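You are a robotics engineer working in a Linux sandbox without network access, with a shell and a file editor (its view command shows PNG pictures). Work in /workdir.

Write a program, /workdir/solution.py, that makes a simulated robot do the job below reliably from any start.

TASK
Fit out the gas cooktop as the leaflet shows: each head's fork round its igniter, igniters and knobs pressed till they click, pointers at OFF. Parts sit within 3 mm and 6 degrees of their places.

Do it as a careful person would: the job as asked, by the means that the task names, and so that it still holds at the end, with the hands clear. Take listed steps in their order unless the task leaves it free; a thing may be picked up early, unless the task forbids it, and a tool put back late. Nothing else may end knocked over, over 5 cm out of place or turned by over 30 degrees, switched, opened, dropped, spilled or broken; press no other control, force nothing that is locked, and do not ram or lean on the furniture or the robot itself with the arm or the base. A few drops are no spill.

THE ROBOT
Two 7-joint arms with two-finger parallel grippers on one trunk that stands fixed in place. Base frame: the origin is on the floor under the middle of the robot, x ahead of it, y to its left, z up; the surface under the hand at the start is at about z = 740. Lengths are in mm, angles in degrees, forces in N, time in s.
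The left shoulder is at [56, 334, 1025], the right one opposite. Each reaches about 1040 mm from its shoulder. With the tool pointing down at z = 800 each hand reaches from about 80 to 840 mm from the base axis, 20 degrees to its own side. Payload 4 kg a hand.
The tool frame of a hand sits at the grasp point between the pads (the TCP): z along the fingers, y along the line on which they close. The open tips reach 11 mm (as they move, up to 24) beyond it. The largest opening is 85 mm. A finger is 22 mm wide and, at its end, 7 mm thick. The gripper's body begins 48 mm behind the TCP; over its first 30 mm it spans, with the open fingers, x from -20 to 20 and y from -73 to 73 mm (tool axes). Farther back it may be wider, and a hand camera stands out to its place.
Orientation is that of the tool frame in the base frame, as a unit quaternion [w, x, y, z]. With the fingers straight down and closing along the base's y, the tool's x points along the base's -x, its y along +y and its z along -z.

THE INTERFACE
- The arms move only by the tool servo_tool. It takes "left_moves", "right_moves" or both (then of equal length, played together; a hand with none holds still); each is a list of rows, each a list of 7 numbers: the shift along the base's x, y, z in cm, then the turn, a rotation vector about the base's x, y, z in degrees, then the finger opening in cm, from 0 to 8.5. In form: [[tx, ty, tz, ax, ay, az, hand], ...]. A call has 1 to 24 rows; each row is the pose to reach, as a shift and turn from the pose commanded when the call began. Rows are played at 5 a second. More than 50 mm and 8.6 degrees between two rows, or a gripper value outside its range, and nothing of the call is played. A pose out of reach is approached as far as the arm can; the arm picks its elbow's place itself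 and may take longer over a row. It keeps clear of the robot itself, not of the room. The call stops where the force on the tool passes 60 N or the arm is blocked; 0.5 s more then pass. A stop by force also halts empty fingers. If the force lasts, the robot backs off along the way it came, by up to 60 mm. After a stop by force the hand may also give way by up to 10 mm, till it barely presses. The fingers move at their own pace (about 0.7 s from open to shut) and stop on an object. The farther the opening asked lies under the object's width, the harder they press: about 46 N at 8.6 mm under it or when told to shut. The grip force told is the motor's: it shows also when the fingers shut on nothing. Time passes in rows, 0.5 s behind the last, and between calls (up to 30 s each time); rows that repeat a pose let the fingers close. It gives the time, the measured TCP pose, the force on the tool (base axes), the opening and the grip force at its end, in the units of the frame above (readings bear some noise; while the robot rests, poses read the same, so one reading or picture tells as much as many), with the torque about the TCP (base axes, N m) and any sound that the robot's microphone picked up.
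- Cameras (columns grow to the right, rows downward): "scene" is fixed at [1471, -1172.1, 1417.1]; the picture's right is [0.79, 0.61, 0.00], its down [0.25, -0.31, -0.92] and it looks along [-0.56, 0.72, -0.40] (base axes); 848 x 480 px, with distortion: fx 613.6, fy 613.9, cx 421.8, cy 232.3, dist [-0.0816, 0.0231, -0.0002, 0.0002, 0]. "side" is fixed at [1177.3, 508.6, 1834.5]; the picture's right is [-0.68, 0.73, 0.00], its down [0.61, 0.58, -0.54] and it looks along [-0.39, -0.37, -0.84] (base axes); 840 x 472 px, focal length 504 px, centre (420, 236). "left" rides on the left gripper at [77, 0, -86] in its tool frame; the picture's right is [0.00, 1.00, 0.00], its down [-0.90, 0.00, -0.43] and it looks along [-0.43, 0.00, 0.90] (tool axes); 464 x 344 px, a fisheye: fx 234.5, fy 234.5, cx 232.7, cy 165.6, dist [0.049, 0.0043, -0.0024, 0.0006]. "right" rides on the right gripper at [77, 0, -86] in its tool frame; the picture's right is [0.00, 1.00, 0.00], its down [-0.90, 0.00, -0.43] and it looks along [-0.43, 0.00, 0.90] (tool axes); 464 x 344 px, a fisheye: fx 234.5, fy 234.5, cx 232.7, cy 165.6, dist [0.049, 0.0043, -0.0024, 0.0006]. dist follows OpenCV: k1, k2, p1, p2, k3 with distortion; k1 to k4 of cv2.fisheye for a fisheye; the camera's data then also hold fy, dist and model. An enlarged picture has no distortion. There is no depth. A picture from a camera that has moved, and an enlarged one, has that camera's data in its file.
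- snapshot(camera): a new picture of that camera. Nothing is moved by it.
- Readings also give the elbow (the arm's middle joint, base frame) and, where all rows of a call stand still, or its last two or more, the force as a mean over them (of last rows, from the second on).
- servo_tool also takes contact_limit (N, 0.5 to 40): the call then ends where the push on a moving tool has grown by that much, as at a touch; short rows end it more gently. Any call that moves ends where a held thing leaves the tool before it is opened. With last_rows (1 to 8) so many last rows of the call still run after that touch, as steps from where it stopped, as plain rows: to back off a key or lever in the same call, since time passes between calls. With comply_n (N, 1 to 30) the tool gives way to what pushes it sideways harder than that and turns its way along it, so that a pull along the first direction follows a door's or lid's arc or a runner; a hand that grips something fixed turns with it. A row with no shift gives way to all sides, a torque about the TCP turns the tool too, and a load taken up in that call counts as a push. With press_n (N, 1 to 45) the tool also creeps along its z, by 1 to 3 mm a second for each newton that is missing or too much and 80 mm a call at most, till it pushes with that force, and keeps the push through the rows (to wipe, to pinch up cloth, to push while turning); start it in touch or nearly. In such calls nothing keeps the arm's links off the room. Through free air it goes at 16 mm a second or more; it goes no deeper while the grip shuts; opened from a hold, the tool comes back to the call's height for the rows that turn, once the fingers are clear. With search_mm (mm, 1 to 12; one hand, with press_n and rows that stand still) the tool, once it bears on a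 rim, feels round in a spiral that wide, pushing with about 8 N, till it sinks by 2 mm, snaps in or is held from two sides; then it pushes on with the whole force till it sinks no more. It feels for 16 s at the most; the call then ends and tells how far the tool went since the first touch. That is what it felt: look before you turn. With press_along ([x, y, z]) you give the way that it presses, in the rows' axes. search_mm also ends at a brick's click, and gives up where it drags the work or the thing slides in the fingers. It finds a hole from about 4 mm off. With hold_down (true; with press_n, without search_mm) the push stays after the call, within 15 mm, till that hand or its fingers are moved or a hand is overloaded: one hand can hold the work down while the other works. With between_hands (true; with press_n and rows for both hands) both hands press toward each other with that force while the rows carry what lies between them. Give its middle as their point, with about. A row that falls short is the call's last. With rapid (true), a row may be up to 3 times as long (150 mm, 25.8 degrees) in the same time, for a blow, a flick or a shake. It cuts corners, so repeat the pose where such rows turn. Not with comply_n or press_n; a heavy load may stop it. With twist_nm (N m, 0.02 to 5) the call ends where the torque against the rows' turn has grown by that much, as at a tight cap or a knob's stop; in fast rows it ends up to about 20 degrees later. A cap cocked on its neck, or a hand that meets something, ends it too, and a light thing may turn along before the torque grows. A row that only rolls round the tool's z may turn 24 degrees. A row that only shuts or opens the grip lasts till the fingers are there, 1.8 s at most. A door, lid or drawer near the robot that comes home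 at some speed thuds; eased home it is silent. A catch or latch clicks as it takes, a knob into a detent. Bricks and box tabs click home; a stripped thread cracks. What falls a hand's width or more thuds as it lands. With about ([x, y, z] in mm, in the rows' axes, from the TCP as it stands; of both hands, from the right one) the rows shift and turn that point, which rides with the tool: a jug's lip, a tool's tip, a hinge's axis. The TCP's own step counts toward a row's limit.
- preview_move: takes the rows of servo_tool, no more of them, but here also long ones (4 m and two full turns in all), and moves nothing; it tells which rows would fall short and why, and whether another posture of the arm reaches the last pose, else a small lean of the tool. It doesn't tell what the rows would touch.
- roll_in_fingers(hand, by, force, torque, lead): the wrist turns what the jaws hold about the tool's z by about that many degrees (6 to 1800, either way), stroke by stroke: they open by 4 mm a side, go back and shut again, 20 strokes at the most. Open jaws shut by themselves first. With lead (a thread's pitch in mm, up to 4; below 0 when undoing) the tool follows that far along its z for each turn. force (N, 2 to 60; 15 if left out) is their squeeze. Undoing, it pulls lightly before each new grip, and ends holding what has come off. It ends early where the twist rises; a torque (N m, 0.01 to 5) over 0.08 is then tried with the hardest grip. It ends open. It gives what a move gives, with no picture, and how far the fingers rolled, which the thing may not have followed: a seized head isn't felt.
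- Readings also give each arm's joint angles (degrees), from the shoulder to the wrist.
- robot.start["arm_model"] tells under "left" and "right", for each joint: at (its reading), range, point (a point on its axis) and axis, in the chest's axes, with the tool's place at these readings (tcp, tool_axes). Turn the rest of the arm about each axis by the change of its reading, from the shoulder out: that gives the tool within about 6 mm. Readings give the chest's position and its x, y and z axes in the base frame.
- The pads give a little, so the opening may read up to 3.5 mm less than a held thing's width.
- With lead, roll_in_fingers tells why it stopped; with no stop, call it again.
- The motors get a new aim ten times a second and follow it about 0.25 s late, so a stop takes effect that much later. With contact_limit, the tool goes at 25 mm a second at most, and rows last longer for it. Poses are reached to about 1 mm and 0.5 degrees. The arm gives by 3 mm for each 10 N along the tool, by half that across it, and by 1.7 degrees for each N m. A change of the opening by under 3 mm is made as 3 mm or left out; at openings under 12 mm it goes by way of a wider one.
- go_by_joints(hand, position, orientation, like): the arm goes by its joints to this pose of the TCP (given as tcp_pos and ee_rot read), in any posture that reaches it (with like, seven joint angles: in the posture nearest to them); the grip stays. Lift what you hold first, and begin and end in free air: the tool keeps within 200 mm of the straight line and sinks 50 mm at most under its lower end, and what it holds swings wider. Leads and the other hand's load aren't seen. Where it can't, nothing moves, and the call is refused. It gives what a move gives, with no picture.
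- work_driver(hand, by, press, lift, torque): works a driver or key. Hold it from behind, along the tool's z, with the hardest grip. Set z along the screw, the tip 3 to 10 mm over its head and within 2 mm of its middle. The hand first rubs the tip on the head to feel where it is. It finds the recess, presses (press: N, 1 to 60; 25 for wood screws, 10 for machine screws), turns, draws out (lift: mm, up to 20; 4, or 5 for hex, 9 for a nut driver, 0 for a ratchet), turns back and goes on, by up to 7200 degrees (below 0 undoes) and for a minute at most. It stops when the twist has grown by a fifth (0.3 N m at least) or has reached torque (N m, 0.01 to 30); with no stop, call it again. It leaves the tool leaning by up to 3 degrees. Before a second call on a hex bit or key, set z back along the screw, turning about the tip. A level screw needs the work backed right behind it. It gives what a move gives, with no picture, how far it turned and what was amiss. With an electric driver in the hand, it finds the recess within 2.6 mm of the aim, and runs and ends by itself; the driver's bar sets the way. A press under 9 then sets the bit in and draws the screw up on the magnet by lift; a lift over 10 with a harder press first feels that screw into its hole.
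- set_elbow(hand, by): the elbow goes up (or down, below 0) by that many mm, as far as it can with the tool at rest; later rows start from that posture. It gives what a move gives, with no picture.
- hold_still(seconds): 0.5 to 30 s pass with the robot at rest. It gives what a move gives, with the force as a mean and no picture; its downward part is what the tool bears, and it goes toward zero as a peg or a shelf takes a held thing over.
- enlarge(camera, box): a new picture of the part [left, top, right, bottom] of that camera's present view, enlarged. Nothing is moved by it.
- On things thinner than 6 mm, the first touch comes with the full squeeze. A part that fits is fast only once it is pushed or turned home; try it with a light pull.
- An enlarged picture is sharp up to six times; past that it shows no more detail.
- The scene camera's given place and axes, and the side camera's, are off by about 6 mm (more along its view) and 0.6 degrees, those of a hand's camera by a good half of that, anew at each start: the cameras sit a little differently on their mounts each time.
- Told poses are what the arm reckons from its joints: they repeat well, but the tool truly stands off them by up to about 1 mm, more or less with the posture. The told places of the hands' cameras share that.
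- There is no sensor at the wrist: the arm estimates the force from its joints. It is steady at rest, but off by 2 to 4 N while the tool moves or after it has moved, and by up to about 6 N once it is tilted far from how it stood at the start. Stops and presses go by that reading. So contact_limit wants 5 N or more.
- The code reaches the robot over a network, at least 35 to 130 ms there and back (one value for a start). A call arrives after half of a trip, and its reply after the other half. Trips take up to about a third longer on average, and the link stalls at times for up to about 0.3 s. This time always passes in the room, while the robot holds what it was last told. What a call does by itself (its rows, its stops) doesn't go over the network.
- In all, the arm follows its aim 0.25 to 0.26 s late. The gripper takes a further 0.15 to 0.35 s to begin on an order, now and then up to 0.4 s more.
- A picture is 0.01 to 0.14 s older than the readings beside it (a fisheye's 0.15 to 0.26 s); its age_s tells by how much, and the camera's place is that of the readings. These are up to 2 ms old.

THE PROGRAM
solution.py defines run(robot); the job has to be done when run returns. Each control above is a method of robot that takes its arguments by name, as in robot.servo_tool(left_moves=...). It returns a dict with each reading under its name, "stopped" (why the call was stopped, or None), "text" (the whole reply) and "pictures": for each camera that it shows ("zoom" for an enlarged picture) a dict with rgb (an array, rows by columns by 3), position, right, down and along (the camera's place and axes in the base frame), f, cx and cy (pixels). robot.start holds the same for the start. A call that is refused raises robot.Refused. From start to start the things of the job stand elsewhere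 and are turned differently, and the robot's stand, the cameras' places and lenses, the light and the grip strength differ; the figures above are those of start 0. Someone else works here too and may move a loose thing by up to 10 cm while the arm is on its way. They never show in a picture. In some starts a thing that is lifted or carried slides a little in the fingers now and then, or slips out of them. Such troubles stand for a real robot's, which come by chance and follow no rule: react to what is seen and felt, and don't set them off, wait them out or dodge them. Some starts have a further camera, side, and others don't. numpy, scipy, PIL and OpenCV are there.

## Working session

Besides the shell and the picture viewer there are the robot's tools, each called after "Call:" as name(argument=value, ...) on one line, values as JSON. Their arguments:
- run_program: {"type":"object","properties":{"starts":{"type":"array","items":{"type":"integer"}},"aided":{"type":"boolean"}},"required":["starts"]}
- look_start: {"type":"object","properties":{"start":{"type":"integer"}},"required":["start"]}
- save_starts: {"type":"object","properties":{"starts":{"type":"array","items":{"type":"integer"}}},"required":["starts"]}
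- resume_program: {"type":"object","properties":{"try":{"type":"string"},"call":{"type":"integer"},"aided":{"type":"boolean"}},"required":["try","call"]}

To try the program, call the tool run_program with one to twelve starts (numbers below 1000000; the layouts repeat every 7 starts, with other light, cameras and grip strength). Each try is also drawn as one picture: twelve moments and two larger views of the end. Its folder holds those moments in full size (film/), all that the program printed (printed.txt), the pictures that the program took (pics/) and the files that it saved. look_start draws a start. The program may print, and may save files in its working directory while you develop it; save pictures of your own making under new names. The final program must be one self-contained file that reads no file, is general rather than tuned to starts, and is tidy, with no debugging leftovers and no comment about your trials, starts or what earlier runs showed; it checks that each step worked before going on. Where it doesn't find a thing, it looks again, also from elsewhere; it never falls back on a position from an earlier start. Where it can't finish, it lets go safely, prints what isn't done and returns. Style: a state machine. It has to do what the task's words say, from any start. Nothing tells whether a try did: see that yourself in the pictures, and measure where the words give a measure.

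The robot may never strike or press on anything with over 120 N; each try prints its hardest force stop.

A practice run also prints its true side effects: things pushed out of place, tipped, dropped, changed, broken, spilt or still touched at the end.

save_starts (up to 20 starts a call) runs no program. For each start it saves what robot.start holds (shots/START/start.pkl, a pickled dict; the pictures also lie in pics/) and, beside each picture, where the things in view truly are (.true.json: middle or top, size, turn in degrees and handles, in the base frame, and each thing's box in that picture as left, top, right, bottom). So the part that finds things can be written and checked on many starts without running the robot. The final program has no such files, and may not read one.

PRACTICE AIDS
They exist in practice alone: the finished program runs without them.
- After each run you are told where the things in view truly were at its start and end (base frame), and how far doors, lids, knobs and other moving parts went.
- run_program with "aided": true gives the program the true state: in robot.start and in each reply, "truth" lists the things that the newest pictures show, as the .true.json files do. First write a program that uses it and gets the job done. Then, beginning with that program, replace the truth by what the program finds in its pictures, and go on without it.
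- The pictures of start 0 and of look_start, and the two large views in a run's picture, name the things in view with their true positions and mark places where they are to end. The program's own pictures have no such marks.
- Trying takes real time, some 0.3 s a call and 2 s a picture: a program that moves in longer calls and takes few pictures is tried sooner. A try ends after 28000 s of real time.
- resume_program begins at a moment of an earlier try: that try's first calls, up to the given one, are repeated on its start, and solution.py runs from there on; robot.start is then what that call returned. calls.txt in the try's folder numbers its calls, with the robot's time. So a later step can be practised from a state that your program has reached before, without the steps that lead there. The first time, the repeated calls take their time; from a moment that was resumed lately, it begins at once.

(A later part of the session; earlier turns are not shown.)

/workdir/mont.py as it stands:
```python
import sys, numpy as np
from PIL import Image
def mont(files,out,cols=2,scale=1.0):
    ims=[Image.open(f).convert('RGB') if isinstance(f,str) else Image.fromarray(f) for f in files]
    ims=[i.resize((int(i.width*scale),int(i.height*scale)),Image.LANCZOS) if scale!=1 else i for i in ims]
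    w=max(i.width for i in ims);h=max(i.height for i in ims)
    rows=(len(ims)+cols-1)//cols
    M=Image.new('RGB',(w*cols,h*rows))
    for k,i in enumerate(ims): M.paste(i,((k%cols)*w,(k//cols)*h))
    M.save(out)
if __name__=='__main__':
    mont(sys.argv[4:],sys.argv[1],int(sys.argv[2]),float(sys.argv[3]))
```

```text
   err [ 0.4 -0.4  0. ] [-0.35 -0.04  0.21]

start 10: the program ran to its end; ended at 76 s after 75 calls; force stops 0; side effects: none; picture: runs/007_start10/film.png
truly, at the start (base frame, mm): gas cooktop middle [678.0, -9.0, 772.0], turned 85.0 degrees; large burner head middle [776.0, -307.0, 746.0], turned 95.0 degrees; large burner cap middle [468.0, -312.0, 746.0], turned 65.0 degrees; pan grate middle [748.0, -468.0, 766.0], turned 80.0 degrees; medium burner head middle [680.0, -287.0, 746.0], turned 91.0 degrees; medium burner cap middle [608.0, 303.0, 746.0], turned 84.0 degrees; pan grate middle [468.0, -485.0, 766.0], turned 95.0 degrees; small burner head middle [592.0, -313.0, 746.0], turned 106.0 degrees; small burner cap middle [501.0, 280.0, 746.0], turned 79.0 degrees; pan grate middle [493.0, 461.0, 766.0], turned 75.0 degrees; flame ring middle [666.0, 394.0, 747.0], turned 79.0 degrees; wok ring middle [693.0, 551.0, 752.0], turned 88.0 degrees; igniter middle [785.0, 275.0, 763.0], turned 90.0 degrees; burner knob middle [808.0, 335.0, 752.0], turned 63.0 degrees; igniter middle [740.0, 275.0, 763.0], turned 90.0 degrees; burner knob middle [884.0, 367.0, 752.0], turned 77.0 degrees
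truly, at the end (base frame, mm): gas cooktop middle [678.0, -9.0, 772.0], turned 85.0 degrees; large burner head middle [776.0, -307.0, 746.0], turned 95.0 degrees; large burner cap middle [468.0, -312.0, 746.0], turned 65.0 degrees; pan grate middle [748.0, -468.0, 766.0], turned 80.0 degrees; medium burner head middle [680.0, -287.0, 746.0], turned 91.0 degrees; medium burner cap middle [608.0, 303.0, 746.0], turned 84.0 degrees; pan grate middle [468.0, -485.0, 766.0], turned 95.0 degrees; small burner head middle [592.0, -313.0, 746.0], turned 106.0 degrees; small burner cap middle [501.0, 280.0, 746.0], turned 79.0 degrees; pan grate middle [493.0, 461.0, 766.0], turned 75.0 degrees; flame ring middle [666.0, 394.0, 747.0], turned 79.0 degrees; wok ring middle [693.0, 551.0, 752.0], turned 88.0 degrees; igniter middle [785.0, 275.0, 763.0], turned 90.0 degrees; burner knob middle [808.0, 335.0, 752.0], turned 63.0 degrees; igniter middle [740.0, 275.0, 763.0], turned 90.0 degrees; burner knob middle [884.0, 367.0, 752.0], turned 77.0 degrees
l 1.6
   err [ 0.7 -0.4 -0.4] [0.01 0.09 0.22]
servo left 7 {} t 37.0 pos [639.8, 139.6, 1030.5] F [-1.0, -0.3, 0.6] M [0.1, -0.18, 0.15] w 84.8 0.1 q [-18.7, 42.0, -54.3, 69.7, 17.8, 63.3, 38.4] stop None [] real 1.1
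   err [-0.2 -0.4  0.5] [-0.22 -0.1  -0.33]
servo left 14 {} t 41.5 pos [639.2, 60.1, 1030.0] F [0.1, -0.7, 0.1] M [0.21, 0.16, 0.03] w 84.8 0.1 q [22.3, 49.3, -16.7, 35.1, 17.3, 94.8, -66.4] stop None [] real 1.6
   err [-0.8  0.1  0. ] [ 0.04  0.21 -0.05]
servo left 13 {} t 45.8 pos [400.5, 449.7, 1060.0] F [-1.4, -0.7, 0.1] M [0.21, -0.19, 0.0] w 84.8 0.2 q [-37.5, 4.8, -17.6, 99.5, -0.6, 71.1, 20.0] stop None [] real 1.6
   err [ 0.5 -0.3  0. ] [-0.24 -0.16  0.33]
servo right 1 {} t 49.7 pos [540.0, -429.9, 1059.9] F [1.1, -0.4, -0.9] M [0.06, 0.26, -0.02] w 40.3 0.1 q [-36.4, 21.3, -33.9, 82.3, 11.5, 70.0, 2.3] stop None [] real 0.8
servo right 1 {} t 52.3 pos [540.0, -429.9, 1059.9] F [1.0, -0.4, -0.9] M [0.07, 0.25, -0.03] w 0.0 29.7 q [-36.4, 21.3, -33.9, 82.3, 11.5, 70.0, 2.3] stop None [] real 0.8
servo right 1 {} t 55.2 pos [540.0, -429.9, 1059.9] F [1.1, -0.4, -0.9] M [0.07, 0.27, -0.03] w 84.8 0.1 q [-36.4, 21.3, -33.9, 82.3, 11.5, 70.0, 2.3] stop None [] real 0.9
servo right 2 {} t 56.1 pos [540.0, -429.9, 1059.9] F [1.0, -0.4, -0.9] M [0.07, 0.26, -0.02] w 84.8 0.0 q [-36.4, 21.3, -33.9, 82.3, 11.5, 70.0, 2.3] stop None [] real 0.4
   err [ 0.   0.1 -0.1] [ 0.01  0.02 -0.11]
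servo right 6 {} t 59.1 pos [720.1, -430.0, 1059.4] F [0.8, -0.6, -0.2] M [0.09, 0.1, 0.01] w 84.8 0.1 q [-23.0, 39.0, -28.8, 55.6, 17.9, 69.0, -0.4] stop None [] real 1.2
   err [ 0.1  0.  -0.6] [-0.23 -0.04 -0.04]
servo right 11 {} t 63.1 pos [600.4, -89.4, 1030.5] F [0.0, -0.4, 0.0] M [0.14, -0.09, -0.06] w 84.8 0.0 q [7.7, 36.5, -33.3, 64.5, 22.3, 74.7, -18.2] stop None [] real 1.5
   err [0.4 0.6 0.5] [-0.02  0.09 -0.11]
servo right 7 {} t 66.2 pos [640.1, -140.6, 1030.2] F [1.1, 0.2, 0.0] M [0.01, 0.08, 0.1] w 84.8 0.1 q [-18.9, 42.3, -54.9, 69.5, 18.4, 63.7, 37.9] stop None [] real 1.1
   err [ 0.1 -0.6  0.2] [0.03 0.08 0.09]
servo right 14 {} t 70.9 pos [639.5, -59.1, 1028.9] F [0.7, 0.2, -0.1] M [0.03, 0.09, 0.09] w 84.8 0.1 q [22.2, 49.4, -17.3, 35.3, 17.9, 94.6, -66.6] stop None [] real 1.7
   err [-0.5  0.9 -1.1] [-0.12 -0.01  0.16]
servo right 13 {} t 75.2 pos [400.2, -450.4, 1061.3] F [1.0, -0.5, -0.1] M [0.11, 0.12, 0.0] w 84.8 0.1 q [-37.4, 4.8, -17.6, 99.2, -0.2, 71.4, 19.9] stop None [] real 1.5
   err [ 0.2 -0.4  1.3] [-0.11 -0.04 -0.12]

start 11: the program ran to its end; ended at 74 s after 75 calls; force stops 0; side effects: none; picture: runs/007_start11/film.png
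truly, at the start (base frame, mm): gas cooktop middle [689.0, -4.0, 772.0], turned 94.0 degrees; large burner head middle [790.0, -299.0, 746.0], turned 67.0 degrees; large burner cap middle [455.0, -300.0, 746.0], turned 90.0 degrees; pan grate middle [769.0, -465.0, 766.0], turned 84.0 degrees; medium burner head middle [678.0, -313.0, 746.0], turned 109.0 degrees; medium burner cap middle [624.0, 306.0, 746.0], turned 81.0 degrees; pan grate middle [493.0, -469.0, 766.0], turned 83.0 degrees; small burner head middle [586.0, -303.0, 746.0], turned 94.0 degrees; small burner cap middle [445.0, 297.0, 746.0], turned 78.0 degrees; pan grate middle [489.0, 478.0, 766.0], turned 96.0 degrees; flame ring middle [699.0, 395.0, 747.0], turned 86.0 degrees; wok ring middle [683.0, 542.0, 752.0], turned 104.0 degrees; igniter middle [785.0, 275.0, 763.0], turned 90.0 degrees; burner knob middle [856.0, 340.0, 752.0], turned 74.0 degrees; igniter middle [740.0, 275.0, 763.0], turned 90.0 degrees; burner knob middle [773.0, 422.0, 752.0], turned 90.0 degrees
truly, at the end (base frame, mm): gas cooktop middle [689.0, -4.0, 772.0], turned 94.0 degrees; large burner head middle [790.0, -299.0, 746.0], turned 67.0 degrees; large burner cap middle [455.0, -300.0, 746.0], turned 90.0 degrees; pan grate middle [769.0, -465.0, 766.0], turned 84.0 degrees; medium burner head middle [678.0, -313.0, 746.0], turned 109.0 degrees; medium burner cap middle [624.0, 306.0, 746.0], turned 81.0 degrees; pan grate middle [493.0, -469.0, 766.0], turned 83.0 degrees; small burner head middle [586.0, -303.0, 746.0], turned 94.0 degrees; small burner cap middle [445.0, 297.0, 746.0], turned 78.0 degrees; pan grate middle [489.0, 478.0, 766.0], turned 96.0 degrees; flame ring middle [699.0, 395.0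, 747.0], turned 86.0 degrees; wok ring middle [683.0, 542.0, 752.0], turned 104.0 degrees; igniter middle [785.0, 275.0, 763.0], turned 90.0 degrees; burner knob middle [856.0, 340.0, 752.0], turned 74.0 degrees; igniter middle [740.0, 275.0, 763.0], turned 90.0 degrees; burner knob middle [773.0, 422.0, 752.0], turned 90.0 degrees
 [-0.2 -0.4 -0.3] [ 0.17  0.07 -0.33]
servo left 7 {} t 34.7 pos [640.1, 141.2, 1030.4] F [-0.2, -0.3, -0.9] M [-0.1, -0.11, 0.09] w 85.2 0.1 q [-18.8, 42.0, -54.2, 69.5, 17.4, 63.5, 38.5] stop None [] real 1.0
   err [0.1 1.2 0.4] [-0.28  0.11 -0.12]
servo left 14 {} t 39.2 pos [639.5, 58.8, 1029.5] F [1.0, 0.4, 0.5] M [-0.07, 0.17, -0.14] w 85.2 0.0 q [22.6, 49.3, -15.9, 35.0, 16.6, 94.7, -66.5] stop None [] real 1.5
   err [-0.5 -1.2 -0.5] [0.07 0.09 0.21]
servo left 13 {} t 43.5 pos [400.4, 450.2, 1059.8] F [2.2, -0.3, 1.4] M [0.2, 0.36, -0.01] w 85.2 0.0 q [-36.5, 4.9, -16.8, 99.4, -0.2, 71.3, 19.8] stop None [] real 1.6
   err [ 0.4  0.2 -0.2] [0.11 0.07 0.12]
servo right 1 {} t 47.6 pos [539.8, -430.2, 1060.2] F [-0.7, -0.8, 0.0] M [0.06, -0.07, -0.02] w 40.3 0.1 q [-36.4, 21.1, -33.8, 82.5, 11.5, 69.8, 2.2] stop None [] real 0.9
servo right 1 {} t 50.0 pos [539.7, -430.2, 1060.2] F [-0.7, -0.7, 0.1] M [0.06, -0.06, -0.02] w 0.0 31.7 q [-36.4, 21.1, -33.8, 82.5, 11.5, 69.8, 2.2] stop None [] real 0.8
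servo right 1 {} t 52.7 pos [539.7, -430.2, 1060.2] F [-0.7, -0.7, 0.1] M [0.06, -0.07, -0.02] w 85.2 0.0 q [-36.4, 21.1, -33.8, 82.5, 11.5, 69.8, 2.2] stop None [] real 0.9
servo right 2 {} t 53.6 pos [540.4, -429.4, 1060.0] F [-0.5, -0.7, -0.1] M [-0.01, -0.03, -0.03] w 85.2 0.0 q [-36.3, 21.5, -33.8, 81.9, 11.4, 70.4, 2.2] stop None [] real 0.5
   err [0.4 0.6 0. ] [ 0.25  0.24 -0.21]
servo right 6 {} t 56.5 pos [719.8, -430.8, 1059.0] F [-0.8, -0.7, 0.8] M [0.07, 0.04, 0.05] w 85.2 0.1 q [-23.8, 39.4, -30.8, 55.7, 19.6, 69.2, -1.0] stop None [] real 0.9
   err [-0.2 -0.8 -1. ] [-0.4  -0.15  0.28]
servo right 11 {} t 60.6 pos [600.0, -89.7, 1029.8] F [-0.4, -1.0, 0.8] M [0.21, -0.08, -0.07] w 85.2 0.0 q [7.4, 36.2, -33.4, 65.1, 22.1, 74.1, -18.0] stop None [] real 1.5
   err [ 0.   0.3 -0.2] [ 0.23 -0.09  0.02]
servo right 7 {} t 63.9 pos [639.9, -140.3, 1030.6] F [-0.7, 0.6, 1.9] M [-0.13, -0.07, -0.18] w 85.2 0.0 q [-18.7, 42.2, -54.8, 69.5, 18.6, 63.7, 37.4] stop None [] real 1.2
   err [-0.1 -0.3  0.6] [-0.11  0.18 -0.23]
servo right 14 {} t 68.4 pos [640.1, -58.9, 1029.6] F [-1.0, -0.3, 0.1] M [-0.01, -0.19, -0.1] w 85.2 0.1 q [22.1, 49.5, -17.9, 35.0, 18.4, 94.8, -66.9] stop None [] real 1.7
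   err [ 0.1  1.1 -0.4] [-0.11 -0.01  0.05]
servo right 13 {} t 72.7 pos [399.9, -450.6, 1059.5] F [0.5, 0.3, 0.7] M [0.11, 0.24, -0.04] w 85.2 0.1 q [-38.5, 5.0, -18.8, 99.3, -0.1, 71.4, 19.9] stop None [] real 1.7
   err [-0.1 -0.6 -0.5] [0.11 0.19 0.  ]
```

```bash
cd /workdir && python3 -c "
import pickle
from mont import mont
L=pickle.load(open('runs/007_start2/log.pkl','rb'))
print([(i,p['name'],p['hand'][0],round(p['f']),p['rgb'].shape[:2]) for i,p in enumerate(L)])
mont([p['rgb'] for p in L if p['name'] in('side','top','padL','padR')],'v/a.png',4,1)
ims=[]
for s in range(12):
    L=pickle.load(open(f'runs/007_start{s}/log.pkl','rb')); ims+=[[p['rgb'] for p in L if p['name']=='side'][k] for k in (1,4)]
mont(ims,'v/b.png',6,.7)
"
```

```text
[(0, 'start_scene', 's', 585, (480, 848)), (1, 'start_right', 'r', 234, (344, 464)), (2, 'start_left', 'l', 234, (344, 464)), (3, 'start_side', 's', 512, (472, 840)), (4, 'pads', 'l', 342, (464, 464)), (5, 'padL', 'l', 696, (464, 464)), (6, 'padR', 'l', 698, (464, 464)), (7, 'pads', 'l', 342, (464, 464)), (8, 'pads', 'l', 342, (464, 464)), (9, 'side_raw', 'l', 234, (344, 464)), (10, 'side', 'l', 292, (464, 464)), (11, 'side_raw', 'l', 234, (344, 464)), (12, 'side', 'l', 292, (464, 464)), (13, 'top_raw', 'l', 234, (344, 464)), (14, 'top', 'l', 292, (464, 464)), (15, 'pads_top', 'l', 342, (464, 464)), (16, 'top_raw', 'l', 234, (344, 464)), (17, 'top', 'l', 292, (464, 464)), (18, 'top_raw', 'l', 234, (344, 464)), (19, 'top', 'l', 292, (464, 464)), (20, 'side_raw', 'l', 234, (344, 464)), (21, 'side', 'l', 292, (464, 464)), (22, 'pads', 'r', 342, (464, 464)), (23, 'padL', 'r', 696, (464, 464)), (24, 'padR', 'r', 698, (464, 464)), (25, 'pads', 'r', 342, (464, 464)), (26, 'pads', 'r', 342, (464, 464)), (27, 'side_raw', 'r', 234, (344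, 464)), (28, 'side', 'r', 292, (464, 464)), (29, 'side_raw', 'r', 234, (344, 464)), (30, 'side', 'r', 292, (464, 464)), (31, 'top_raw', 'r', 234, (344, 464)), (32, 'top', 'r', 292, (464, 464)), (33, 'pads_top', 'r', 342, (464, 464)), (34, 'top_raw', 'r', 234, (344, 464)), (35, 'top', 'r', 292, (464, 464)), (36, 'top_raw', 'r', 234, (344, 464)), (37, 'top', 'r', 292, (464, 464)), (38, 'side_raw', 'r', 234, (344, 464)), (39, 'side', 'r', 292, (464, 464))]
```

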